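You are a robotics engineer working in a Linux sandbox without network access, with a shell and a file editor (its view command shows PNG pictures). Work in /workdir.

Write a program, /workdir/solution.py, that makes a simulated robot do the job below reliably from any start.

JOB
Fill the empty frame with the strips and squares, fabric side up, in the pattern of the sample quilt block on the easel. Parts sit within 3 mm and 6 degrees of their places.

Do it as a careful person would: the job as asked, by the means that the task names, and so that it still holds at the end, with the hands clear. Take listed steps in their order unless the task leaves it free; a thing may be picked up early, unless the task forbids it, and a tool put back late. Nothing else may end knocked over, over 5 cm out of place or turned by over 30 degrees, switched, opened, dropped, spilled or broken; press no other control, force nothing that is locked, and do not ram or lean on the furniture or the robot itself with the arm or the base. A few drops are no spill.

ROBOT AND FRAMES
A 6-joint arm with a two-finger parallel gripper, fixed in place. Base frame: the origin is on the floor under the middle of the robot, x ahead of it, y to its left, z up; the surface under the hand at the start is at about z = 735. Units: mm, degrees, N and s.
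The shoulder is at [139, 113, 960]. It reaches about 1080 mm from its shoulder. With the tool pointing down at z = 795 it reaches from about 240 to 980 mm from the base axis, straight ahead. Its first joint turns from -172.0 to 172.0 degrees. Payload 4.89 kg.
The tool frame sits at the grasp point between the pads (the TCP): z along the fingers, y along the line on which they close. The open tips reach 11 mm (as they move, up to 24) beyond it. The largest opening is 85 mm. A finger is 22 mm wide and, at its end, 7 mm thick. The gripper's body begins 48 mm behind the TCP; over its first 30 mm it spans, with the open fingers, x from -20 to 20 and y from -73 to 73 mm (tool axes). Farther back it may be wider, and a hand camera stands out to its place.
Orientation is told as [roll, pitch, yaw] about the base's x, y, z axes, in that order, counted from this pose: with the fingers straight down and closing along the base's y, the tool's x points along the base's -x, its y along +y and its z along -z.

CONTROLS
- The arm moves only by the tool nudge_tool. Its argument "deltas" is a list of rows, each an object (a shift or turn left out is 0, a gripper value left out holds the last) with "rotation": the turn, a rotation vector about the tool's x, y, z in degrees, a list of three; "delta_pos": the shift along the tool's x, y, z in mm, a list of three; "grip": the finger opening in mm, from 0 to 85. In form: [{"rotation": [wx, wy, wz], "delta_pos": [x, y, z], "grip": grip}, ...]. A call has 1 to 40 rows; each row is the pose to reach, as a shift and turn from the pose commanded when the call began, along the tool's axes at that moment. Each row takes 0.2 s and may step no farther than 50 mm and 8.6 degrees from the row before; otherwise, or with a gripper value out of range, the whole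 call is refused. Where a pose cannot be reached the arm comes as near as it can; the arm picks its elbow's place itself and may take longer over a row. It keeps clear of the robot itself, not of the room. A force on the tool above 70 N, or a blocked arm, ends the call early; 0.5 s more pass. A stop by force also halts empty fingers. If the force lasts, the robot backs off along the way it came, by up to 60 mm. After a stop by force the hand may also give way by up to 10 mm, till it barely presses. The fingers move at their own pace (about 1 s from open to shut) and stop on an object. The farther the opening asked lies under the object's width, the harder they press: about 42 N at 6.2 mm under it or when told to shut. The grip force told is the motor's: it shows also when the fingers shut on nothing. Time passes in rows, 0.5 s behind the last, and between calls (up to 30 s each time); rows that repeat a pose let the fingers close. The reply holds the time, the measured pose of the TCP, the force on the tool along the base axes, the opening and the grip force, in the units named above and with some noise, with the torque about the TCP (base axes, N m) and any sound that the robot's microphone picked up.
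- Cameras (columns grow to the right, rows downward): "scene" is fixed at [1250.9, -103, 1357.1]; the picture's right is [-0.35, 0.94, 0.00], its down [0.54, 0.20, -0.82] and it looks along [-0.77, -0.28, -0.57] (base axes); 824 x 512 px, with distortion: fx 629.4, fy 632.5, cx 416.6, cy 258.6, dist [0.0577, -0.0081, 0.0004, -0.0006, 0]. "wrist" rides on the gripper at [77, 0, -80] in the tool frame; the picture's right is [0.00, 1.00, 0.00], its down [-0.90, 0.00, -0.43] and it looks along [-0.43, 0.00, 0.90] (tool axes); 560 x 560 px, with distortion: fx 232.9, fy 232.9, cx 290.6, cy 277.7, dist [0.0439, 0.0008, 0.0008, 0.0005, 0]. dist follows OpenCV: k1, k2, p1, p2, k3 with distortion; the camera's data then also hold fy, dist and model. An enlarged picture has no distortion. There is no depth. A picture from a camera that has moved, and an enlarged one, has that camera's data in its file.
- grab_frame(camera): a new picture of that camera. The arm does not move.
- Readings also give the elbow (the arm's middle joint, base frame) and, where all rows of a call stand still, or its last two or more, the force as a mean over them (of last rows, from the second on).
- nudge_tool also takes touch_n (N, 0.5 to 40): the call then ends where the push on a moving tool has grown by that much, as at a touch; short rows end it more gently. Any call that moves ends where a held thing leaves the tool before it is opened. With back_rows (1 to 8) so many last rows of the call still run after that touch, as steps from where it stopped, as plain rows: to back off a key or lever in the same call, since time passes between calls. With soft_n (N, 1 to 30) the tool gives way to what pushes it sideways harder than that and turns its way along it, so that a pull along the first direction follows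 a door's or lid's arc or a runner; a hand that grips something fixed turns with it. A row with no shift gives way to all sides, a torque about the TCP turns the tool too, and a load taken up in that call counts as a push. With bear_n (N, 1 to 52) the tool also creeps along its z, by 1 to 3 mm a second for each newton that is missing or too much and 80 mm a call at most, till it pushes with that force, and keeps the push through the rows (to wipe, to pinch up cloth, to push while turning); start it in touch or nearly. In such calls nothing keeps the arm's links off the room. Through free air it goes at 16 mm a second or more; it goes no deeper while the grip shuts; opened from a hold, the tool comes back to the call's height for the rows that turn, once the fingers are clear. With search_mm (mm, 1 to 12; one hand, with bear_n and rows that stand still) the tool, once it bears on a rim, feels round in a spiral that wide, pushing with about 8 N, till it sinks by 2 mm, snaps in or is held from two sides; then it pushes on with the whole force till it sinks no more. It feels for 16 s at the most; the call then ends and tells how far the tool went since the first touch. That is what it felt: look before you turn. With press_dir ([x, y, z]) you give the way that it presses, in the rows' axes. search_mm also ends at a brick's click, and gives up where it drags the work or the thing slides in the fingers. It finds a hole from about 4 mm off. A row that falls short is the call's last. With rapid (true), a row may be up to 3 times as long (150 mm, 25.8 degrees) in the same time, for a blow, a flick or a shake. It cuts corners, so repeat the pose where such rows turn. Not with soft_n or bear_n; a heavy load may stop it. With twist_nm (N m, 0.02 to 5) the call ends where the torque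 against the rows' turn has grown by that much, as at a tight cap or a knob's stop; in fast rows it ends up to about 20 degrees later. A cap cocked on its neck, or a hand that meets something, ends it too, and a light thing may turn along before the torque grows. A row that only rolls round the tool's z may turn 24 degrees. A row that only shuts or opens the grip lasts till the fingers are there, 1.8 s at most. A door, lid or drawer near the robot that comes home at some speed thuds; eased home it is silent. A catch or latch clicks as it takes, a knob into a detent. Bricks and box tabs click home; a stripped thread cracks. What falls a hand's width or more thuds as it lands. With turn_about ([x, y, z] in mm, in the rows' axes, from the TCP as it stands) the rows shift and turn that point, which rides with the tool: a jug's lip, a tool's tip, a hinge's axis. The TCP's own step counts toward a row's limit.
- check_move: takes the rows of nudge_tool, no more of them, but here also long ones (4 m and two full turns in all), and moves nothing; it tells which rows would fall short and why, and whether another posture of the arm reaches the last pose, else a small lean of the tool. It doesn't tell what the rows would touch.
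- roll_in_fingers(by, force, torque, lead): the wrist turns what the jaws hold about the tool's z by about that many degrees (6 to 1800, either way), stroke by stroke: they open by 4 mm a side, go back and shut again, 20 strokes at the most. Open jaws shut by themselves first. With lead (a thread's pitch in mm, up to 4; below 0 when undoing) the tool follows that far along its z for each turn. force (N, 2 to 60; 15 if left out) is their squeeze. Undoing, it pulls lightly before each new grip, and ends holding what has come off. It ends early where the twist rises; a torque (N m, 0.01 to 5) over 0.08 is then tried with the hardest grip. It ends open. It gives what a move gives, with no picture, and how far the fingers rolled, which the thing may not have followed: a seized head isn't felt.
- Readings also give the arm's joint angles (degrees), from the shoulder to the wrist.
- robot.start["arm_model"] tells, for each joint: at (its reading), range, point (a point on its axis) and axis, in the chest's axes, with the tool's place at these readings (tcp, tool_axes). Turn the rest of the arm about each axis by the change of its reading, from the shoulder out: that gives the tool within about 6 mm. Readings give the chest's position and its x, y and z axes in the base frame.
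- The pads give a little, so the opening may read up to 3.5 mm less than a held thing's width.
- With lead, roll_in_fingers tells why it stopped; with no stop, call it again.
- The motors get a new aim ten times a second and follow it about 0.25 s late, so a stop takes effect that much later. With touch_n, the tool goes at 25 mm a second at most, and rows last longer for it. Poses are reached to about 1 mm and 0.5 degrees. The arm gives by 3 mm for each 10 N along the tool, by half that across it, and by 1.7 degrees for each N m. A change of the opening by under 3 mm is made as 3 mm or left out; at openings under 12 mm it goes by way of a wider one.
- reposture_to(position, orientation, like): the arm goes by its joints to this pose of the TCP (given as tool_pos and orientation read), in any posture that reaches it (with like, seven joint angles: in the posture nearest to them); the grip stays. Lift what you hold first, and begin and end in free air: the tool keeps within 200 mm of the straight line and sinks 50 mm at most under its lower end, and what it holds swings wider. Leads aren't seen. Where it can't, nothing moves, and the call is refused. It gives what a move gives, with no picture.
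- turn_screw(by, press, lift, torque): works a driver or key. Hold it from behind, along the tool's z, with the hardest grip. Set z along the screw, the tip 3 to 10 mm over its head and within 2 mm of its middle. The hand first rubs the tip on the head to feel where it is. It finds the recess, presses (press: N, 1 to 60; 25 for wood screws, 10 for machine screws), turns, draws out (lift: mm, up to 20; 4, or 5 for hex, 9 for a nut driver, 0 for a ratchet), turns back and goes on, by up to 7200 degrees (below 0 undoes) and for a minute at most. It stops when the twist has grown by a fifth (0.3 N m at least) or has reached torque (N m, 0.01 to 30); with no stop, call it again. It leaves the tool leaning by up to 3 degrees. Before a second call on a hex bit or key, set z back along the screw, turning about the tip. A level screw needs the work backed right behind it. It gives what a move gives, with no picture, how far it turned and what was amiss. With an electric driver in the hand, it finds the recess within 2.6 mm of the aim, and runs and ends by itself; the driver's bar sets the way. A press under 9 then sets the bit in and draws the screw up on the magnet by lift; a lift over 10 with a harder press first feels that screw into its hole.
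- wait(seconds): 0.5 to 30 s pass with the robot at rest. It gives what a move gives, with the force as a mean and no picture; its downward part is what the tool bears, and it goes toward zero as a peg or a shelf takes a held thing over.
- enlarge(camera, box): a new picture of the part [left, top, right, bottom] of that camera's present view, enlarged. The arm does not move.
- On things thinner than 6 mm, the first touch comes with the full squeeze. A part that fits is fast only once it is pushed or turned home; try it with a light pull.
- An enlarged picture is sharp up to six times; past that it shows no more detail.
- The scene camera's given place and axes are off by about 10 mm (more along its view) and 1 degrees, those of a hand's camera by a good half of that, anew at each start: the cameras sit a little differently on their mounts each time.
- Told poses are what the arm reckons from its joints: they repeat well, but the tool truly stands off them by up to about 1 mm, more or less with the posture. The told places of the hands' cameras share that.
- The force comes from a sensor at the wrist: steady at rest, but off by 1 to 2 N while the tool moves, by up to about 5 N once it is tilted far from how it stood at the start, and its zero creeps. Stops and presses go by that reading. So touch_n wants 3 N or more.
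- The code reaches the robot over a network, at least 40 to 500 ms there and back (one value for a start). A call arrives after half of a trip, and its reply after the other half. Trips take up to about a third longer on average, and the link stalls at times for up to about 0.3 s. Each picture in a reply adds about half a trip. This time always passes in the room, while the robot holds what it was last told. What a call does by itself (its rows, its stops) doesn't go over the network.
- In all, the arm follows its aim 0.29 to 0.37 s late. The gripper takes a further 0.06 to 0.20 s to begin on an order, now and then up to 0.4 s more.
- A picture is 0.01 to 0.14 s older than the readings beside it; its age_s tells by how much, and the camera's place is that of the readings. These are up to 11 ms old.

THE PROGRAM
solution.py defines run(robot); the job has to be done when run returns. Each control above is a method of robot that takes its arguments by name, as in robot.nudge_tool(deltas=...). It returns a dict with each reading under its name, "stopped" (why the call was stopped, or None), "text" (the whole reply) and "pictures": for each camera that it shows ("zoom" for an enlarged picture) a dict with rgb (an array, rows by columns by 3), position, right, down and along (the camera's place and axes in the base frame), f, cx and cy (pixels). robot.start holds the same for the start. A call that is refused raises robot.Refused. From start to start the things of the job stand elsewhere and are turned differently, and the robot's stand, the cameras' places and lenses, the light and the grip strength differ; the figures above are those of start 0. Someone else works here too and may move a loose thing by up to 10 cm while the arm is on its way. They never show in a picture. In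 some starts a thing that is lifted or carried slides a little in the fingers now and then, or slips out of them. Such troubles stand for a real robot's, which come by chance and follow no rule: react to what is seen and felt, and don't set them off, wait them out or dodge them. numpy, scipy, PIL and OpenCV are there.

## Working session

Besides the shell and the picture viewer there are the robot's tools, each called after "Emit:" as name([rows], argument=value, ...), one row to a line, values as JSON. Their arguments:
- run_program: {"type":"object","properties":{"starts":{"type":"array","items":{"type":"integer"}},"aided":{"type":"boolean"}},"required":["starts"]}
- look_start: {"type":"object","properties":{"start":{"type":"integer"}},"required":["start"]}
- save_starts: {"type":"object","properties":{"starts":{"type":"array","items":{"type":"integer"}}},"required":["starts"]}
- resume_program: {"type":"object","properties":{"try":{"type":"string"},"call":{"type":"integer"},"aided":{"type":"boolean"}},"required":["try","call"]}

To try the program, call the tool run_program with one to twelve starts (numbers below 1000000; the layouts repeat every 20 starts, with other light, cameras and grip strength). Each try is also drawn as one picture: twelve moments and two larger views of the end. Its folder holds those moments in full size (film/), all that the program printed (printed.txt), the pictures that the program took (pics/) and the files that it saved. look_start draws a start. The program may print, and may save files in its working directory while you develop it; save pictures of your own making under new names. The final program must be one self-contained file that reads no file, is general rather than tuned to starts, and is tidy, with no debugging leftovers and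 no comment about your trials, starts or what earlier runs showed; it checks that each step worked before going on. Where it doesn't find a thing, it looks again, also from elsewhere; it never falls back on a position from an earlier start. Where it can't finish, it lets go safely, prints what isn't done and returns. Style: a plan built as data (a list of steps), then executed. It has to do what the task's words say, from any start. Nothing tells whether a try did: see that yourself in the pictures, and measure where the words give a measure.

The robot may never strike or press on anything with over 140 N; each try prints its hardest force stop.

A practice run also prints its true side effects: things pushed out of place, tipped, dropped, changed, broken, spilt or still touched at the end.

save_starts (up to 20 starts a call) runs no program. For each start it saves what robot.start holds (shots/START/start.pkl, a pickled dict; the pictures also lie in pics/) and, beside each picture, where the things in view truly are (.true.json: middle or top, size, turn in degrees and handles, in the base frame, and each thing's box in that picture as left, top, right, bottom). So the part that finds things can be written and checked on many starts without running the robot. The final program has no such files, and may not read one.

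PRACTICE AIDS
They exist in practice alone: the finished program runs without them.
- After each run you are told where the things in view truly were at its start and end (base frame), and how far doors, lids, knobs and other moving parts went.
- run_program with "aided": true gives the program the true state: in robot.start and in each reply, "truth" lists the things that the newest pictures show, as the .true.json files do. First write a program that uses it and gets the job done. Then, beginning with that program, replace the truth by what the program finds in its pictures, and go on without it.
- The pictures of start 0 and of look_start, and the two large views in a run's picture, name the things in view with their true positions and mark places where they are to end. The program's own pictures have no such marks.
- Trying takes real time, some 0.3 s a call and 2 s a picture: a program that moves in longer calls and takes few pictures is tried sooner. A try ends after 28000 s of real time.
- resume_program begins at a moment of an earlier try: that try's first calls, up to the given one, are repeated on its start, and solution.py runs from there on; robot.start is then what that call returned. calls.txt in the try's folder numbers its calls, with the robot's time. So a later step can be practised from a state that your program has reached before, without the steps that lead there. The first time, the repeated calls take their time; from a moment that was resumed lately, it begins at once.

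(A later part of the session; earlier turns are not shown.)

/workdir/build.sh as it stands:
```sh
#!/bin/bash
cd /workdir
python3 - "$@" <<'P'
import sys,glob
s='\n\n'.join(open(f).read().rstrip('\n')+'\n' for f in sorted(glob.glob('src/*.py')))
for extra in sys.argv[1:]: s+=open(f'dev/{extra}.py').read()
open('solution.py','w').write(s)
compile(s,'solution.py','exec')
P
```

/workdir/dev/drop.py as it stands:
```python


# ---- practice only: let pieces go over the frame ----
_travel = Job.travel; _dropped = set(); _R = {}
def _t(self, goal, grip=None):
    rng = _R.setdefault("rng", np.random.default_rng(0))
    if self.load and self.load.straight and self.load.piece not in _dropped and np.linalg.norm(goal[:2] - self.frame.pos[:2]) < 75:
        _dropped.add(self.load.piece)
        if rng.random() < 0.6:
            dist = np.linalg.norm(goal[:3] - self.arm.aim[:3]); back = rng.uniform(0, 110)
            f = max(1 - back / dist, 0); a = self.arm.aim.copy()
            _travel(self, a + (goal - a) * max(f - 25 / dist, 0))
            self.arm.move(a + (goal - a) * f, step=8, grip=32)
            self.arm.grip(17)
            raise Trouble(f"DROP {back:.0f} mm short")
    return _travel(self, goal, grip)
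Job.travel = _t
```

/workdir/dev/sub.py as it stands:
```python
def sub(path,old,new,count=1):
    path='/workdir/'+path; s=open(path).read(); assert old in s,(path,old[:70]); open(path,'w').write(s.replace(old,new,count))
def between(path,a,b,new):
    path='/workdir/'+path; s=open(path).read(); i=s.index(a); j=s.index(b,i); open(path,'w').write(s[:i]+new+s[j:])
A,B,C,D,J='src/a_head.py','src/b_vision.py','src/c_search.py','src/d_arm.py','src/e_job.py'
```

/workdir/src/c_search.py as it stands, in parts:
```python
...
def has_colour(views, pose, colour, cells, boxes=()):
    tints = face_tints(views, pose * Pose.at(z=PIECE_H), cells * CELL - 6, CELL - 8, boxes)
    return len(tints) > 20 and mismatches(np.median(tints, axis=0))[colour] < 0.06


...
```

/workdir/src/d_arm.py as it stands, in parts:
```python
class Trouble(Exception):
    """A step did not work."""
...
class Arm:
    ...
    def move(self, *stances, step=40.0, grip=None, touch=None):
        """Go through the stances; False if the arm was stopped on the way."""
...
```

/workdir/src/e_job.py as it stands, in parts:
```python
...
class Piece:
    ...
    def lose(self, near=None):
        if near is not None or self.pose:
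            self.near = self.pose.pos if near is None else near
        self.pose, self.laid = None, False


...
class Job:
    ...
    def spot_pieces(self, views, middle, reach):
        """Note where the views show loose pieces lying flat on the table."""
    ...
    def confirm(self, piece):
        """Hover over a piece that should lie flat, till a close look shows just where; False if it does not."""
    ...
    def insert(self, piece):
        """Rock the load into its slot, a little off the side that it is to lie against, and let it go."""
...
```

```bash
cd /workdir && sed -n 1,380p src/e_job.py
```

```text
@dataclass(eq=False)
class Piece:
    """A strip or square: its slot in the frame, the way from there into free room, and where it lies.

    While its pose is in doubt, that is None and near tells where it was last.
    """
    colour: str
    cells: int
    slot: Pose
    room: np.ndarray
    pose: Pose = None
    near: np.ndarray = None
    laid: bool = False

    def __str__(self):
        return f"the {self.colour} square" if self.cells == 1 else f"the {self.colour} strip of {self.cells} cells"

    @property
    def turns(self):
        """The turns that leave the piece looking the same."""
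        return range(0, 360, 90 if self.cells == 1 else 180)

    def box(self, pose=None):
        return standing_box(pose or self.pose, self.colour, self.cells)

    def shape(self, pose=Pose.at()):
        return box_shape(self.colour, piece_size(self.cells), pose)

    def lose(self, near=None):
        if near is not None or self.pose:
            self.near = self.pose.pos if near is None else near
        self.pose, self.laid = None, False


@dataclass
class Grasp:
    """Where the hand grips, how wide the piece is there, and how far the fingers open round it."""
    stance: np.ndarray
    width: float
    opening: float


@dataclass
class Load:
    """The piece in the hand, its pose there and its width between the pads."""
    piece: Piece
    pose: Pose
    width: float

    @property
    def straight(self):
        """Whether it is held level, by its sides, near its middle and with the fabric up."""
        return self.pose.tilt < 3 and abs(self.pose.pos[0]) < 13 and abs(self.width - CELL) < 1


def laying_order(tiling):
    """The pieces from the outside in, so that each can be laid against the wall or the ones before it."""
    free, left, pieces = set(np.ndindex(GRID, GRID)), list(tiling), []

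    def open_sides(cells):
        return [(x, y, 0.0) for x, y in ((1, 0), (-1, 0), (0, 1), (0, -1))
                if all((row + y, col + x) in free for row, col in cells)]

    while left:
        colour, cells = min(left, key=lambda entry: (len(open_sides(entry[1])), -len(entry[1])))
        room = np.array([*open_sides(cells), (0.0, 0.0, 0.0)][0])
        pieces.append(Piece(colour, len(cells), block_pose(cells, FLOOR_H), room))
        left.remove((colour, cells))
        free -= set(cells)
    return pieces


def square_to_pads(pose):
    """The pose in the hand that a piece takes when the pads have centred it and turned it flat against them."""
    middle = pose * Pose.at(z=PIECE_H / 2)
    across = middle.axes[:, np.abs(middle.axes[1]).argmax()]
    turn = Rotation.from_rotvec(np.cross(across, (0, np.sign(across[1]), 0))).as_matrix()
    return Pose(middle.pos * (1, 0, 1), turn @ middle.axes) * Pose.at(z=-PIECE_H / 2)


def tipping_leans(fabric):
    """Leans from which a piece, let go, falls with its fabric side nearer the top; that side faces this way now."""
    x, y, z = np.round(fabric)
    return [Pose.at(roll=roll) for roll in (58, -58)] if z < 0 else [Pose.at(pitch=-48 * x, roll=48 * y)]


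class Job:
    SURVEY_H = 315.0
    HOVER = 55.0
    CARRY_H = 40.0
    GRIP_DEPTH = 8.0
    TIP_GRIP = 4.3
    EASE = 2.0
    SWAY = 1.3
    SNUG = 0.8
    RUN_UP = 2.5
    PUSH_OPENING = 45.0

    def __init__(self, robot):
        self.robot, self.arm = robot, Arm(robot)
        self.lens, self.home = View(robot.start["pictures"]["wrist"], TABLE_TINT), self.arm.pose
        self.table, self.tint, self.mount = TABLE_Z, TABLE_TINT, np.zeros(6)
        self.frame = self.easel = self.clutter = self.load = None
        self.views, self.pieces, self.spots = [], [], []

    # What is known

    @property
    def laid(self):
        return [piece for piece in self.pieces if piece.laid]

    def on_table(self, point):
        return np.r_[point[:2], self.table]

    def table_box(self):
        return Box(Pose.at(z=self.table - 50), 4000, 4000, 50)

    def frame_box(self):
        return Box(self.frame, 2 * FRAME_OUT, 2 * FRAME_OUT, WALL_H)

    def low_boxes(self, piece=None):
        """The frame and the pieces other than this one, where they are known to be."""
        walls = [Box(self.frame * Pose.at(yaw=turn) * Pose.at((FRAME_OUT + FRAME_IN) / 2),
                     FRAME_OUT - FRAME_IN, 2 * FRAME_OUT, WALL_H) for turn in range(0, 360, 90)]
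        floor = Box(self.frame, 2 * FRAME_OUT, 2 * FRAME_OUT, FLOOR_H)
        return [floor, *walls, *(other.box() for other in self.pieces if other is not piece and other.pose)]

    def other_boxes(self, piece=None):
        """All that may hide the piece."""
        held = self.load and self.load.piece is not piece
        load = [self.load.piece.box(self.arm.pose * self.load.pose)] if held else []
        return self.easel.boxes() + self.low_boxes(piece) + load

    def set_frame(self, pose):
        for piece in self.laid:
            piece.pose = pose * self.frame.inverse() * piece.pose
        self.frame = pose

    # Moving

    def travel(self, goal, grip=None):
        """Take the hand to the goal by a way clear of the easel; a load is kept low."""
        balls = hand_balls(self.arm.opening)
        if grip is not None:
            balls = np.r_[balls, hand_balls(grip)]
        if self.load:
            balls = np.r_[balls, box_balls(self.load.piece.box(self.load.pose))]
        spots, low = [self.arm.aim[:3], goal[:3]], min(self.arm.aim[2], goal[2])
        spots += [spot + (self.arm.base - spot) * 0.15 for spot in spots]
        if self.easel:
            spots += [self.easel.pose.out(heading(turn) * 230 + (0, 28, 0)) for turn in range(0, 360, 45)]
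        heights = (low, max(self.arm.aim[2], goal[2]), self.table + 245)
        vias = {(x, y, max(z, low)) for x, y, _ in spots for z in heights}
        way = self.arm.route(goal, balls, [self.easel] if self.easel else [], vias, 0.01 if self.load else 0.0)
        if self.load:
            rows = spaced([self.arm.aim, *way], 10)
            lift = max(self.table + Clutter.HEIGHT + PIECE_H + tip_depth(CELL) - rows[:, 2].min(), 0)
            if self.arm.survey(rows, balls, [self.clutter])[1].min() < 0:
                way = [*raised(np.array([self.arm.aim, *way]), lift), goal]
        self.arm.go(*way, step=20 if self.load else 40, grip=grip)

    def best_stance(self, poses, opening):
        """The stance for whichever of these poses of the hand is in reach with most ease."""
        stances = np.concatenate([self.arm.windings(pose) for pose in poses])
        reached, gap = self.arm.survey(stances, hand_balls(opening), [self.easel])
        costs = np.abs(stances[:, 3] - self.arm.aim[3]) + 40 * np.maximum(10 - gap, 0)
        costs[~reached | (gap < -3)] = np.inf
        if not np.isfinite(costs.min()):
            raise Trouble("the hand has no room there")
        return stances[costs.argmin()]

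    def tips(self):
        return self.arm.pose.pos[2] - tip_depth(self.arm.opening)

    def rise(self, height):
        """Lift the fingertips to this height over the table: straight up, or inward where the reach ends."""
        above = raised(self.arm.aim, max(self.table + height - self.tips(), 0))
        goals = shifted(above, np.outer(np.arange(0, 150, 10), heading(bearing(self.arm.base - above[:3]))))
        self.arm.go(goals[self.arm.survey(goals, hand_balls(0), [])[0].argmax()], step=12)

    def feel_down(self, lowest, force):
        """Lower the hand gently; True if it touched something before its fingertips came to the height."""
        return not self.arm.move(raised(self.arm.aim, lowest - self.tips()), step=1.5, touch=force)

    # Looking

    def look(self, box=None, margin=0.0):
        """A picture from the hand: all of it, or enlarged round a box."""
        if box is None:
            picture = self.robot.grab_frame(camera="wrist")["pictures"]["wrist"]
        else:
            pixels = self.lens.project(self.home.out(self.arm.pose.into(box.corners(margin))))
            limit = min(self.lens.rgb.shape[:2])
            low, high = np.clip([pixels.min(0), pixels.max(0)], 0, limit)
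            size = max(*(high - low), limit / 4)
            left, top = np.clip((low + high - size) / 2, 0, limit - size)
            window = [int(value) for value in (left, top, left + size, top + size)]
            picture = self.robot.enlarge(camera="wrist", box=window)["pictures"]["zoom"]
        return View(picture, self.tint, self.mount, hand_boxes(self.arm.pose, self.arm.opening))

    def look_round(self, point, turns):
        """Pictures from high over a point, with the hand at these turns of the wrist."""
        out = (point - self.arm.base) * (1, 1, 0)
        above = self.arm.base + out * np.clip(np.linalg.norm(out), 350, 790) / np.linalg.norm(out)
        yaws, views = self.arm.swing(above) + np.array(turns), []
        for yaw in sorted(yaws, key=lambda yaw: yaw * np.sign(yaws.mean() - self.arm.aim[3] + 1e-6)):
            self.travel(np.r_[above[:2], self.table + self.SURVEY_H, yaw, 0, 0], grip=85)
            views.append(self.look())
        return views

    def look_closely(self, box):
        """Close pictures of a box from as many of four sides as the hand can get to."""
        stances, views = [], []
        for turn in range(30, 360, 90):
            for side, back, height in product((0, 40, -40), (50, 0), (110, 170, 240)):
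                hand = Pose.at(*self.on_table(box.pose.pos), box.pose.yaw + turn + side) * Pose.at(-back, 0, height)
                stance = self.arm.windings(hand)[:1]
                reached, gap = self.arm.survey(stance, hand_balls(85), [self.easel])
                if reached[0] and gap[0] > 15:
                    stances.append(stance[0])
                    break
        for stance in sorted(stances, key=lambda stance: stance[3]):
            self.travel(stance, grip=85)
            views.append(self.look(box, 40))
        return views

    # Finding the frame and the sample

    def find_frame(self):
        """Find the frame with the fixed camera or by searching, and look at it and all round it from above."""
        self.rise(self.SURVEY_H - 30)
        picture = self.robot.grab_frame(camera="scene")["pictures"]["scene"]
        guess = search_frame(View(picture, table_tint(picture["rgb"])), self.on_table(self.arm.base), 950)[1].pos
        ahead = bearing(self.home.pos - self.arm.base)
        for point in (guess, *(self.arm.base + heading(ahead + turn) * 600 for turn in (0, 35, -35, 70, -70))):
            self.views = self.look_round(point, range(-150, 151, 60))
            self.tint = np.median([table_tint(view.rgb) for view in self.views], axis=0)
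            for view in self.views:
                view.tint[:2] = self.tint
            finds = [search_frame(view, self.on_table(self.arm.aim), 400) for view in self.views]
            score, self.frame = max(finds, key=first)
            if score > 0.4 and sum(np.linalg.norm(pose.pos - self.frame.pos) < 40 for _, pose in finds) > 1:
                if np.linalg.norm((self.frame.pos - self.arm.aim[:3])[:2]) > 100:
                    self.views += self.look_round(self.frame.pos, range(-150, 151, 60))
                return
        raise Trouble("the frame was not found")

    def measure_frame(self):
        """Touch the frame's floor for its height, then look at it from four sides to true up the hand camera."""
        self.find_frame()
        self.travel(np.r_[self.frame.pos[:2], self.table + 90, self.arm.aim[3:]], grip=0)
        self.arm.go(raised(self.arm.aim, -35))
        if not self.feel_down(self.table - 10, 4):
            raise Trouble("the floor of the frame was not felt")
        touched = np.r_[self.arm.pose.pos[:2], self.tips() - FLOOR_H]
        self.rise(80)
        self.frame.pos[2], swing, views = touched[2], self.arm.swing(touched), []
        for index, turn in enumerate(np.array([135, 45, -45, -135]) * np.sign(self.arm.aim[3] - swing)):
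            hand = Pose.at(*self.frame.pos, swing + turn) * Pose.at(10, 25 * (-1) ** index, 120)
            self.travel(stance_of(hand, swing + turn), grip=85)
            views.append(self.look(self.frame_box(), 25))
        mount, self.frame, share = calibrate(views, self.frame)
        if share < 0.55 or np.abs(self.frame.into(touched)).max() > FRAME_IN - 14:
            raise Trouble("the views of the frame do not agree")
        self.table, self.mount = touched[2], mount
        for view in self.views:
            view.remount(mount)

    def study_sample(self):
        """Read the sample, and turn its pattern to lie in the frame as it looks from in front of the easel."""
        self.rise(self.SURVEY_H - 50)
        rough = search_easel(self.views, self.frame.pos, 390, 7.5, np.arange(0, 360, 10))[1]
        for side in (0, 35, -35):
            yaw = bearing(rough.pose.pos - self.frame.pos) + side
            hand = Pose.at(*(rough.face.pos - heading(yaw) * 130 + UP * 180), yaw, -25)
            stance = self.arm.windings(hand)[0]
            swing = self.arm.swing(hand.pos)
            stance[3] = np.clip(stance[3], swing - 150, swing + 150)
            if self.arm.survey(stance[None], hand_balls(85), [])[0][0]:
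                self.travel(stance, grip=85)
                result = read_sample(self.look(Box(rough.face, 144, 144, 0), 55), rough)
                if result:
                    self.easel, self.pieces = result[0], laying_order(result[1])
                    self.frame = self.frame * Pose.at(yaw=90 * round((self.easel.pose.yaw - self.frame.yaw) / 90))
                    return
        self.views = self.look_round(rough.pose.pos, range(-150, 151, 60))
        raise Trouble("the sample could not be read")

    def track_frame(self, view, reaches=(2.5, 1.5)):
        """Follow the frame and what is laid in it in a close view; False if it is not about where it was."""
        shape = frame_shape()[:1]
        for piece in self.laid:
            shape += piece.shape(piece.slot.shifted(-piece.room * PLAY))
        slack = (reaches[0], reaches[0], 0, reaches[0] / 2, 0, 0)
        fit = fit_shape([view], shape, self.frame, slack, reaches, self.other_boxes())
        if fit.fixed:
            self.set_frame(fit.pose)
        return fit.fixed

    def refind_frame(self):
        """Look for the frame after it has been moved."""
        middle = self.frame.pos
        for turn in (0, 120, -120):
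            self.travel(np.r_[middle[:2], self.table + 240, self.arm.swing(middle) + turn, 0, 0])
            view = self.look()
            contents, old = [piece.box(piece.slot) for piece in self.laid], self.frame
            pose = search_frame(view, middle, 240, contents)[1]
            self.set_frame(pose if contents else pose * Pose.at(yaw=90 * round((old.yaw - pose.yaw) / 90)))
            if self.track_frame(view, (6, 4, 2.5)):
                return
            self.set_frame(old)
        raise Trouble("the frame was not found again")

    # Finding the pieces

    def spot_pieces(self, views, middle, reach):
        """Note where the views show loose pieces lying flat on the table."""
        loose = [piece for piece in self.pieces if not piece.laid]
        boxes = self.easel.boxes() + [piece.box() for piece in self.laid]
        fits = search_pieces(views, [(p.colour, p.cells) for p in loose], self.on_table(middle), reach, boxes)
        for piece, fit in zip(loose, fits):
            if fit and (fit.sound or not piece.pose):
                piece.pose = fit.pose

    def map_table(self):
        """Find the pieces, what else is about, and the spots among them that are surely on the table."""
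        self.spot_pieces(self.views, self.frame.pos, 480)
        self.clutter = Clutter(self.views, self.frame.pos, self.low_boxes())
        corners = np.concatenate([box.corners() for box in self.low_boxes()])
        hull = cv2.convexHull(corners[:, :2].astype(np.float32))
        points = face_points(Pose.at(*self.frame.pos), 700, 700, 25).reshape(-1, 3)
        self.spots = np.array([point for point in points if cv2.pointPolygonTest(hull, tuple(point[:2]), True) > 0])

    def confirm(self, piece):
        """Hover over a piece that should lie flat, till a close look shows just where; False if it does not."""
        for _ in range(3):
            grasp = piece.pose and piece.pose.tilt < 3 and self.choose_grasp(piece)
            if not grasp:
                return False
            self.travel(raised(grasp.stance, self.HOVER), grip=grasp.opening)
            view, boxes = self.look(piece.box(), 25), self.other_boxes(piece)
            fit = fit_shape([view], piece.shape(), piece.pose, (8, 8, 0, 8, 0, 0), (8, 4, 2), boxes)
            if not (fit.sound and has_colour([view], fit.pose, piece.colour, piece.cells, boxes)
                    and print_share([view], fit.pose, piece.cells, boxes) >= PRINTED):
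                return False
            change, piece.pose = stance_of(piece.pose.inverse() * fit.pose, 0), fit.pose
            if np.abs(change).max() < 10:
                break
        return True

    def study(self, piece, views, point):
        """Make out, from several sides, a piece that may have fallen anyhow; False if the views do not show it."""
        boxes = self.other_boxes(piece)
        for guess in search_fallen(views, piece.colour, piece.cells, self.on_table(point), 300, boxes)[:1]:
            close = self.look_closely(piece.box(guess))
            if close:
                self.track_frame(close[-1], (5, 3, 1.5))
                piece.pose = fit_fallen(close, piece.colour, piece.cells, self.on_table(guess.pos), self.other_boxes(piece))
        return piece.pose is not None

    def make_out(self, piece):
        """Make sure how the piece lies; if it is not where it was, look for it from ever more places."""
        if self.confirm(piece):
            return
        piece.lose()
        ring = [self.frame.out(heading(turn) * 280) for turn in range(0, 360, 60)]
        for point in (piece.near, self.easel.pose.out([0, 150, 0]), self.frame.pos, *ring):
            if point is not None:
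                views = self.look_round(point, (-120, 0, 120))
                self.spot_pieces(views, point, 330)
                if self.confirm(piece):
                    return
                piece.lose()
                if self.study(piece, views, point):
                    return
        raise Trouble(f"{piece} was not found")

    # Taking up and putting aside

    def choose_grasp(self, piece, pose=None):
```

```bash
cd /workdir && sed -n 380,720p src/e_job.py; cat dev/hook.py
```

```text
    def choose_grasp(self, piece, pose=None):
        """The plainest grasp that is in reach and leaves room for the hand, or None.

        A piece that lies upside down is taken with the very tips, so that its edge can be stood on the table.
        """
        box, fabric, best = piece.box(pose), (pose or piece.pose).axes[:, 2], (np.inf, None)
        low = [self.table_box(), *(other for other in self.low_boxes(piece) if other.distance(box.pose.pos) < 220)]
        depths = (self.TIP_GRIP, self.GRIP_DEPTH) if fabric[2] < -0.7 else (self.GRIP_DEPTH, self.TIP_GRIP)
        for turn, slack, depth in product(range(0, 360, 90), (12, 6), depths):
            length, width = (box.width, box.length) if turn % 180 else (box.length, box.width)
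            top = box.pose * Pose.at(z=box.height, yaw=turn)
            extra = 40 * (slack < 12) + 60 * (depth != depths[0]) + 80 * (width > CELL + 1)
            extra += 50 * (abs(fabric @ top.axes[:, 0]) > 0.7)
            if width + slack > 85 or extra > best[0]:
                continue
            stances, costs = [], []
            offsets = np.arange(-round(length / CELL) + 1, round(length / CELL)) * CELL / 2
            for offset, pitch, roll in product(offsets, range(-24, 25, 6), range(-18, 19, 6)):
                hand = top * Pose.at(offset, 0, -depth - 0.1 * abs(roll), 0, pitch, roll) * Pose.at(z=tip_depth(width))
                stances.append(self.arm.windings(hand)[0])
                costs.append(extra + abs(offset) + 3 * abs(pitch) + 4 * abs(roll))
            stances, balls = np.array(stances), hand_balls(width + slack)
            reached, gap = self.arm.survey(stances, balls, [self.easel])
            reached_above, gap_above = self.arm.survey(raised(stances, self.HOVER), balls, [self.easel])
            gap, low_gap = np.minimum(gap, gap_above), self.arm.survey(stances, balls, low)[1]
            costs += 5 * np.maximum(10 - gap, 0) + 25 * np.maximum(1.4 - low_gap, 0)
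            costs += 0.05 * np.abs(stances[:, 3] - self.arm.aim[3])
            costs[~(reached & reached_above & (gap > 1) & (low_gap > -1))] = np.inf
            if costs.min() < best[0]:
                best = costs.min(), Grasp(stances[costs.argmin()], width, width + slack)
        return best[1]

    def holding(self):
        return self.load is not None and self.arm.opening > self.load.width - 4.5

    def take(self, piece, grasp):
        """Grip the piece by the upper part of its sides and lift it."""
        above, close = raised(grasp.stance, self.HOVER), backed(grasp.stance, self.GRIP_DEPTH + 6)
        if np.abs(above - self.arm.aim).max() > 15 or abs(self.arm.opening - grasp.opening) > 3:
            self.travel(above, grip=grasp.opening)
        self.arm.go(raised(close, 16), close, step=20)
        if not self.arm.move(grasp.stance, step=2, touch=5):
            piece.lose()
            raise Trouble(f"the fingers met something at {piece}")
        self.arm.grip(grasp.width - 7)
        self.load = Load(piece, square_to_pads(self.arm.pose.inverse() * piece.pose), grasp.width)
        piece.lose()
        if not self.holding() or self.arm.opening > grasp.width + 3:
            self.load = None
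            raise Trouble(f"{piece} was not gripped")
        self.arm.go(raised(self.arm.aim, self.CARRY_H), step=10)

    def release(self, slack=7.0):
        self.arm.grip(min(self.load.width + slack, 85))
        self.load = None

    def resting_stance(self):
        """A stance that sets the load on a free spot: level if its fabric side is up, else ready to tip over."""
        piece, box = self.load.piece, self.load.piece.box(self.load.pose)
        balls = hand_balls(self.load.width + 12)
        obstacles = [self.easel, self.clutter, self.frame_box(), *self.low_boxes(piece)]
        spots = self.spots[np.min([obstacle.distance(self.spots + UP * 9) for obstacle in obstacles], 0) > 25]
        stances = []
        for lean, yaw in product(tipping_leans(box.pose.axes.T @ self.load.pose.axes[:, 2]), range(0, 360, 20)):
            hand = Pose.at(yaw=yaw) * lean * box.pose.inverse()
            lowest = min(*hand.out(box.corners())[:, 2], *(hand.out(balls[:, :3])[:, 2] - balls[:, 3] - 1))
            stances += [self.arm.windings(hand.shifted(spot - UP * lowest))[0] for spot in spots]
        balls = np.r_[balls, box_balls(box)]
        stances = np.array(stances).reshape(-1, 6)
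        reached, gap = self.arm.survey(stances, balls, obstacles)
        reached &= self.arm.survey(raised(backed(stances, 30), 100), balls, [])[0] & (gap > 3)
        if not reached.any():
            raise Trouble("there is no free place on the table")
        costs = (np.linalg.norm(stances[:, :3] - self.frame.pos, axis=1) + 10 * np.maximum(25 - gap, 0)
                 + 0.5 * np.linalg.norm(stances[:, :4] - self.arm.aim[:4], axis=1))
        return stances[np.where(reached, costs, np.inf).argmin()]

    def set_aside(self):
        """Put the load down on the table, where it can be taken up afresh."""
        load, stance = self.load, self.resting_stance()
        self.travel(raised(stance, self.CARRY_H + 10))
        self.arm.go(raised(stance, 20), step=10)
        self.arm.move(raised(stance, -12), step=1.2, touch=6)
        pose = self.arm.pose * load.pose
        self.release(4.5)
        load.piece.lose(pose.pos)
        self.arm.go(backed(self.arm.aim, 25), step=5)
        self.rise(65)
        if pose.tilt < 10:
            load.piece.pose = Pose.at(*self.on_table(pose.pos), pose.yaw)

    def push_stance(self, edge, way):
        """The hand, leaning back, with one finger just behind the edge of a top face and the other above that face."""
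        tip = Pose.at(*(edge - way * self.RUN_UP - UP * 12), bearing(way) - 90, 0, 18)
        hand = tip * Pose.at(0, self.PUSH_OPENING / 2, tip_depth(self.PUSH_OPENING))
        return self.best_stance([hand, hand * Pose.at(yaw=180)], self.PUSH_OPENING)

    def push(self, edge, way, distance):
        """Push what has this upper edge along the way."""
        stance = self.push_stance(edge, way)
        self.travel(raised(stance, max(self.arm.aim[2] - stance[2], 22)), grip=self.PUSH_OPENING)
        self.arm.settle(raised(stance, 18))
        if not self.arm.move(raised(self.arm.aim, -18), step=2.5, touch=4):
            raise Trouble("the finger met something beside what it was to push")
        self.arm.move(shifted(self.arm.aim, way * (self.RUN_UP + distance)), step=1.5 + distance / 20, touch=10)
        clear = shifted(self.arm.aim, -way * self.RUN_UP)
        self.arm.go(clear, raised(clear, 20), raised(clear, 60), step=12)

    def shove(self, piece):
        """Push a piece that is hemmed in to where it can be gripped."""
        box, others = piece.box(), [self.easel, self.clutter, *self.low_boxes(piece)]
        for distance, turn in product(range(15, 160, 15), range(0, 360, 90)):
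            way = heading(box.pose.yaw + turn)
            edge = box.pose.out(UP * box.height) - way * (box.width if turn % 180 else box.length) / 2
            steps = way * np.arange(0, distance + 1, 5)[:, None]
            path = box_balls(box)[:, None, :3] + steps
            if min(other.distance(path).min() for other in others) > 8:
                stances = np.array([shifted(self.push_stance(edge, way), step) for step in steps])
                reached, gaps = self.arm.survey(stances, hand_balls(self.PUSH_OPENING), others)
                if reached.all() and gaps.min() > -1 and self.choose_grasp(piece, piece.pose.shifted(steps[-1])):
                    piece.lose(box.pose.pos + steps[-1])
                    return self.push(edge, way, distance)
        piece.lose()
        raise Trouble(f"{piece} is out of the hand's reach")

    # Laying

    def slot_stance(self, pose):
        """The stance that brings the load to this pose, or to one that looks the same."""
        hands = [pose * Pose.at(yaw=turn) * self.load.pose.inverse() for turn in self.load.piece.turns]
        return self.best_stance(hands, CELL + 7)

    def measure_load(self, view):
        """Find just where the load sits between the pads, also if it has slid down a little."""
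        piece, hand = self.load.piece, self.arm.pose
        for slack, reaches in (((1, 0.3, 0.2, 0.2, 0.1, 0), (3, 1.5)), ((0.3, 0.3, 4, 0.2, 0.1, 0), (7, 4, 2, 1.5))):
            fit = fit_shape([view], piece.shape(), hand * self.load.pose, slack, reaches, self.other_boxes(piece))
            pose = hand.inverse() * fit.pose
            if (self.holding() and fit.whole and fit.share > 0.55 and abs(pose.pos[0] - self.load.pose.pos[0]) < 1.2
                    and pose.pos[2] + PIECE_H + tip_depth(CELL) > 3):
                self.load.pose = pose
                return
        raise Trouble(f"{piece} has slipped")

    def aim_at_slot(self, piece):
        """Bring the load over its slot, and measure it, the frame and the laid pieces in one picture."""
        for _ in range(4):
            over = self.frame * piece.slot.shifted(piece.room * self.EASE + UP * (self.CARRY_H - FLOOR_H))
            self.travel(self.slot_stance(over))
            view = self.look(self.frame_box(), 12)
            self.measure_load(view)
            if self.track_frame(view):
                return self.measure_laid(view)
            self.refind_frame()
        raise Trouble("the frame does not stay in place")

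    def insert(self, piece):
        """Rock the load into its slot, a little off the side that it is to lie against, and let it go."""
        self.aim_at_slot(piece)
        slot = self.frame * piece.slot
        seat = self.slot_stance(slot)
        seat[4:] = np.where(np.abs(seat[4:]) < 2, 0, seat[4:])
        seat[:3] += slot.pos - (Pose.at(*seat) * self.load.pose).pos
        under_fingers = Pose.at(*seat).out([(0, y, -tip_depth(CELL) - 2) for y in (-17, 17)])
        beside = any(other.box().distance(under_fingers).min() < 2 for other in self.laid)
        lowest = self.table + (FLOOR_H + PIECE_H if beside else WALL_H) + 1.5
        drop = max(lowest + tip_depth(CELL) - seat[2], 0.8)
        room = self.frame.axes @ piece.room
        tight = [axis for axis in self.frame.axes.T[:2] if abs(axis @ room) < 0.5]
        self.arm.settle(raised(shifted(seat, room * self.EASE), PIECE_H + 3))
        aim, way = raised(self.arm.aim, seat[2] - self.arm.pose.pos[2]), []
        for entry in (PIECE_H, WALL_H - FLOOR_H):
            if entry > drop + 4:
                sways = [axis * sign * self.SWAY for sign in (1, -1) for axis in tight] * (4 // len(tight))
                way += [raised(shifted(aim, sway), entry - depth)
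                        for sway, depth in zip(sways, np.linspace(0.5, 4.5, len(sways)))]
        self.arm.move(*way, raised(aim, drop), step=1.4, touch=16)
        if not self.holding() or self.arm.pose.pos[2] > seat[2] + drop + 3:
            raise Trouble(f"{piece} did not go into its slot")
        self.release()
        piece.pose = slot.shifted(room * self.EASE)

    def by_slot(self, piece):
        """Whether the piece lies on the frame's floor, fabric up, where a push brings it home."""
        x, y, z = self.frame.into(piece.pose.pos) - piece.slot.pos
        along, turn = np.array([x, y, 0]) @ piece.room, (self.frame * piece.slot).yaw - piece.pose.yaw
        return (piece.pose.tilt < 5 and abs(z) < 3 and abs(wrap(turn, piece.turns.step)) < 8 and along < 14
                and np.linalg.norm(np.array([x, y, 0]) - piece.room * max(along, 0)) < 3)

    def press(self, piece):
        """Press the piece down with shut fingers, and feel whether it lies on the floor of the frame."""
        top = self.table + FLOOR_H + PIECE_H
        self.rise(FLOOR_H + 2 * PIECE_H + 2)
        above = Pose.at(*piece.pose.pos[:2], top + PIECE_H + 2 + tip_depth(0), piece.pose.yaw)
        self.travel(self.best_stance([above * Pose.at(yaw=turn) for turn in range(0, 360, 90)], CELL))
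        self.arm.grip(0)
        self.feel_down(top - 6, 10)
        proud = self.tips() - top
        self.arm.go(raised(self.arm.aim, 10))
        if abs(proud) > 2:
            piece.lose()
            raise Trouble(f"{piece} does not lie flat")
        piece.laid = True
        return proud

    def open_side(self, piece):
        """The middles of the cells' lengths along which a laid piece borders on free room, in the frame's axes."""
        cells = piece.slot.out(np.outer(np.arange(piece.cells) - (piece.cells - 1) / 2, heading(0)) * CELL)
        covered = [other.box(other.slot).distance(cells + piece.room * CELL + UP) < 0 for other in self.laid]
        return cells[~np.any(covered, axis=0)] + piece.room * CELL / 2

    def gap_behind(self, piece):
        """How far the open side of a laid piece stands out into the free room."""
        pose = self.frame.inverse() * piece.pose
        pose = pose * Pose.at(yaw=piece.turns.step * round((piece.slot.yaw - pose.yaw) / piece.turns.step))
        points = self.open_side(piece)
        return np.max((pose.out(piece.slot.into(points)) - points) @ piece.room, initial=-1.0)

    def measure_laid(self, view):
        for piece in self.laid:
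            if len(self.open_side(piece)):
                fit = fit_shape([view], piece.shape(), piece.pose, (3, 3, 0, 2, 0, 0), (3, 1.5), self.other_boxes(piece))
                piece.pose = fit.pose if fit.hits.sum() >= 6 else piece.pose

    def look_at_block(self):
        """Measure the frame and the laid pieces from close above."""
        for _ in range(3):
            hands = [self.frame * Pose.at(yaw=turn) * Pose.at(15, 0, 110) for turn in range(0, 360, 90)]
            self.travel(self.best_stance(hands, 85), grip=85)
            view = self.look(self.frame_box(), 12)
            if self.track_frame(view, (6, 3, 1.5)):
                return self.measure_laid(view)
            self.refind_frame()
        raise Trouble("the frame does not stay in place")

    def snug_up(self):
        """Push the laid pieces against what lies behind them, so that the next one has its full room."""
        for _ in range(3):
            piece = max(self.laid, key=self.gap_behind)
            gap = self.gap_behind(piece)
            if gap < self.SNUG:
                return
            room = self.frame.axes @ piece.room
            self.push(self.frame.out(self.open_side(piece).mean(0) + UP * PIECE_H) + room * gap, -room, gap + 2)
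            piece.pose = self.frame * piece.slot
            self.look_at_block()

    def lay(self, piece):
        """Bring the piece from wherever it lies into its slot; an awkward hold is mended by way of the table."""
        for _ in range(6):
            if piece.laid:
                return self.snug_up()
            self.make_out(piece)
            grasp = self.choose_grasp(piece)
            if self.by_slot(piece):
                self.press(piece)
            elif grasp is None:
                self.shove(piece)
            else:
                self.take(piece, grasp)
                if self.load.straight:
                    self.insert(piece)
                    self.press(piece)
                else:
                    self.set_aside()
        raise Trouble(f"{piece} could not be set straight")

    def check_block(self):
        """Look at the whole block, and lay anew what does not show its fabric in its place."""
        views = self.look_closely(self.frame_box())
        if not any([self.track_frame(view, (4, 2.5, 1.5)) for view in views]):
            self.refind_frame()
            raise Trouble("the frame had been moved")
        wrong = [piece for piece in self.pieces
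                 if not has_colour(views, self.frame * piece.slot, piece.colour, piece.cells)
                 or print_share(views, self.frame * piece.slot, piece.cells) <= PRINTED]
        for piece in wrong:
            piece.lose()
        for piece in wrong:
            self.lay(piece)
        if wrong:
            raise Trouble("pieces had to be laid anew")

    def recover(self):
        """Get the hand free and empty after a step that failed."""
        if self.holding():
            self.rise(self.CARRY_H + PIECE_H)
        if self.holding():
            self.set_aside()
        if self.load:
            self.load.piece.lose(self.arm.pose.pos)
            self.load = None
        if self.arm.opening > 3:
            self.arm.grip(min(self.arm.opening + 7, 85))
        self.rise(80)

    def withdraw(self):
        """End high over the table with an empty hand; a load that has no free place is set down where it is."""
        try:
            self.recover()
        except Trouble:
            self.feel_down(self.table + 2, 6)
            self.arm.grip(min(self.arm.opening + 7, 85))
            self.load = None
        self.rise(200)


def carry_out(job, plan, tries):
    """Do the steps in their order; gives the steps that are left when one has failed too often."""
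    for index, (name, action, *arguments) in enumerate(plan):
        for attempt in range(tries):
            try:
                if attempt:
                    job.recover()
                action(*arguments)
                break
            except (Trouble, job.robot.Refused, ValueError) as trouble:
                print(f"{name}: {trouble}")
        else:
            return [step[0] for step in plan[index:]]
    return []


def run(robot):
    job = Job(robot)
    left = carry_out(job, [("measure the frame", job.measure_frame),
                           ("read the sample", job.study_sample),
                           ("find the pieces", job.map_table)], 3)
    left = left or carry_out(job, [*((f"lay {piece}", job.lay, piece) for piece in job.pieces),
                                   ("check the block", job.check_block)], 8)
    left += carry_out(job, [("withdraw", job.withdraw)], 3)
    print("Not done: " + "; ".join(left) if left else "The block is laid.")


# ---- development logging only ----
import pickle as _pk, time as _time, traceback as _tb, builtins as _bi
np.set_printoptions(suppress=True, linewidth=200, precision=2)
_LOG = open("log.txt", "w"); _META = []; _S = {"n": 0, "pic": 0, "job": None, "truth": {}}
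def _log(*a):
    _bi.print(*a, file=_LOG, flush=True)
def print(*a):
    _log("!!", *a); _bi.print(*[x[:100] for x in a])
class _Spy:
    def __init__(s, r): s._r = r; s.start = r.start; s.Refused = r.Refused
    def __getattr__(s, k):
        def call(**kw):
            r = getattr(s._r, k)(**kw); _S["n"] += 1
            for t in r.get("truth") or []: _S["truth"][t["name"]] = t
            if k == "nudge_tool":
                _log(f"   #{_S['n']} t{r['time']:.0f} n{len(kw['deltas'])}", "T" if "touch_n" in kw else "", r["tool_pos"], r["orientation"], "F", r.get("mean force", r["ft_force"]), "M", r["moment"], "op", r["opening"], r["finger_force"], (r["stopped"] or "")[:60], r.get("heard") or "")
            return r
        return call
_look = Job.look
def _l(self, *a):
    v = _look(self, *a); v.n = _S["n"]
    _META.append(dict(n=v.n, tint=self.tint, mount=self.mount, hand=(self.arm.pose.pos, self.arm.pose.axes), opening=self.arm.opening, table=self.table,
                      frame=self.frame and (self.frame.pos, self.frame.axes), easel=self.easel and (self.easel.pose.pos, self.easel.pose.axes),
                      pieces=[(p.colour, p.cells, p.pose and (p.pose.pos, p.pose.axes), p.laid, (p.slot.pos, p.slot.axes)) for p in self.pieces], truth=dict(_S["truth"])))
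    return v
Job.look = _l
_fit = fit_shape
def fit_shape(views, shape, pose, slack, reaches, boxes=()):
    f = _fit(views, shape, pose, slack, reaches, boxes)
    if len(views) <= 1 and shape[0].colour != "wood":
        _log(f"  fit#{getattr(views[0], 'n', '')}", shape[0].colour, "d", stance_of(pose.inverse() * f.pose, 0), f.hits[:4], f.sought[:4], round(f.share, 2), "" if f.sound else "unsound" if f.fixed else "LOST")
    return f
def _wrap(name, show=lambda s, r: ""):
    f = getattr(Job, name)
    def g(self, *a):
        _log(">", name, *[x for x in a if isinstance(x, Piece)]); t = _time.process_time()
        r = f(self, *a); x = show(self, r)
        if x: _log("<", name, x, f"cpu {_time.process_time() - t:.1f}")
        return r
    setattr(Job, name, g)
_wrap("measure_frame", lambda s, r: f"table {s.table:.1f} mount {s.mount} frame {stance_of(s.frame, 0)}")
_wrap("study_sample", lambda s, r: f"easel {stance_of(s.easel.pose, 0)}")
_wrap("map_table", lambda s, r: "missing " + str([str(p) for p in s.pieces if not p.pose]))
_wrap("take", lambda s, r: f"in hand {stance_of(s.load.pose, 0)} w {s.load.width}")
_wrap("aim_at_slot", lambda s, r: f"in hand {stance_of(s.load.pose, 0)} gaps {np.array([s.gap_behind(p) for p in s.laid])}")
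_wrap("look_at_block", lambda s, r: f"gaps {np.array([s.gap_behind(p) for p in s.laid])}")
_wrap("press", lambda s, r: f"proud {r:.2f}")
_wrap("study", lambda s, r: f"{r} " + str([stance_of(p.pose, 0) for p in s.pieces if p.pose and not p.laid][:1]))
for _n in ("insert", "set_aside", "refind_frame", "push", "shove", "look_round", "recover", "lay", "check_block"): _wrap(_n)
_ps = print_share
def print_share(views, *a):
    r = _ps(views, *a)
    if len(views) == 1: _log(f"  print {r:.3f}")
    return r
_run = run
def run(robot):
    try:
        _run(_Spy(robot))
    except Exception:
        _log(_tb.format_exc()); _bi.print(_tb.format_exc()[-600:])
    finally:
        _pk.dump(_META, open("meta.pkl", "wb"))
```

```bash
cd /workdir && cp -r src dev/src_v3 && python3 - <<'P'
import sys; sys.path.insert(0,'dev')
from sub import *
sub(J,'''    While its pose is in doubt, that is None and near tells where it was last.
''','''    While its pose is in doubt, that is None and near tells where it was last; missed tells of a failed grasp.
''')
sub(J,'''    laid: bool = False

    def __str__''','''    laid: bool = False
    missed: bool = False

    def __str__''')
sub(J,'''            if not (fit.sound and has_colour([view], fit.pose, piece.colour, piece.cells, boxes)
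''','''            if not (fit.sound and fit.share > 0.75 and has_colour([view], fit.pose, piece.colour, piece.cells, boxes)
''')
sub(J,'''        piece.lose()
        ring = [''','''        piece.lose()
        missed, piece.missed = piece.missed, False
        ring = [''')
sub(J,'''                self.spot_pieces(views, point, 330)
                if self.confirm(piece):''','''                self.spot_pieces(views, point, 330)
                if not missed and self.confirm(piece):''')
sub(J,'''        if not self.arm.move(grasp.stance, step=2, touch=5):
            piece.lose()
            raise''','''        piece.missed = True
        if not self.arm.move(grasp.stance, step=2, touch=5):
            piece.lose()
            raise''')
sub(J,'''            raise Trouble(f"{piece} was not gripped")
''','''            raise Trouble(f"{piece} was not gripped")
        piece.missed = False
''')
P
sed -i 's/np.random.default_rng(0))/np.random.default_rng(int(abs(self.home.pos[0] * 10 + self.home.pos[1] * 1000))))/' dev/drop.py; cat dev/short.py; cat dev/judge.py; ./build.sh hook drop
```

```text
_lay = Job.lay
def _lay2(self, piece):
    if len(self.laid) >= 2 or _S["n"] > 260: raise SystemExit
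    return _lay(self, piece)
Job.lay = _lay2
_run2 = run
def run(robot):
    try: _run2(robot)
    except SystemExit: pass
"""summary of runs"""
import sys,glob,re,numpy as np
np.set_printoptions(suppress=True,linewidth=200,precision=1)
for d in sorted(glob.glob(f'runs/{sys.argv[1]}_*')):
    L=open(d+'/log.txt').read().split('\n')
    gaps=[max(map(float,re.search(r'\[(.*)\]',l)[1].split())) for l in L if l.startswith('< look_at_block')]
    proud=[float(l.split()[3]) for l in L if l.startswith('< press')]
    F=[];ins=False
    for l in L:
        if l.startswith('> '): ins=l.startswith('> aim_at')
        if ins and ' T ' in l: F.append(float(re.search(r'F \[(.*?)\]',l)[1].split(',')[2]))
    ev={}
    for l in L:
        m=re.match(r'> (study the|set_aside|refind|recover|shove|push|look_round)',l)
        if m: ev[m[1]]=ev.get(m[1],0)+1
    pr=[float(l.split()[1]) for l in L if l.startswith('  print')]
    print(d[5:],ev,'gap',np.array(gaps).max(initial=-9).round(1),'proud',np.abs(proud).max(initial=0).round(1),'Fz',np.sort(F)[-3:],'print',min(pr,default=0))
    for l in L:
        if (l.startswith('!!') and 'is laid' not in l) or 'Error' in l: print('     ',l[3:110])
    if len(sys.argv)>2: print('   ',np.array(gaps),np.array(F))
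```

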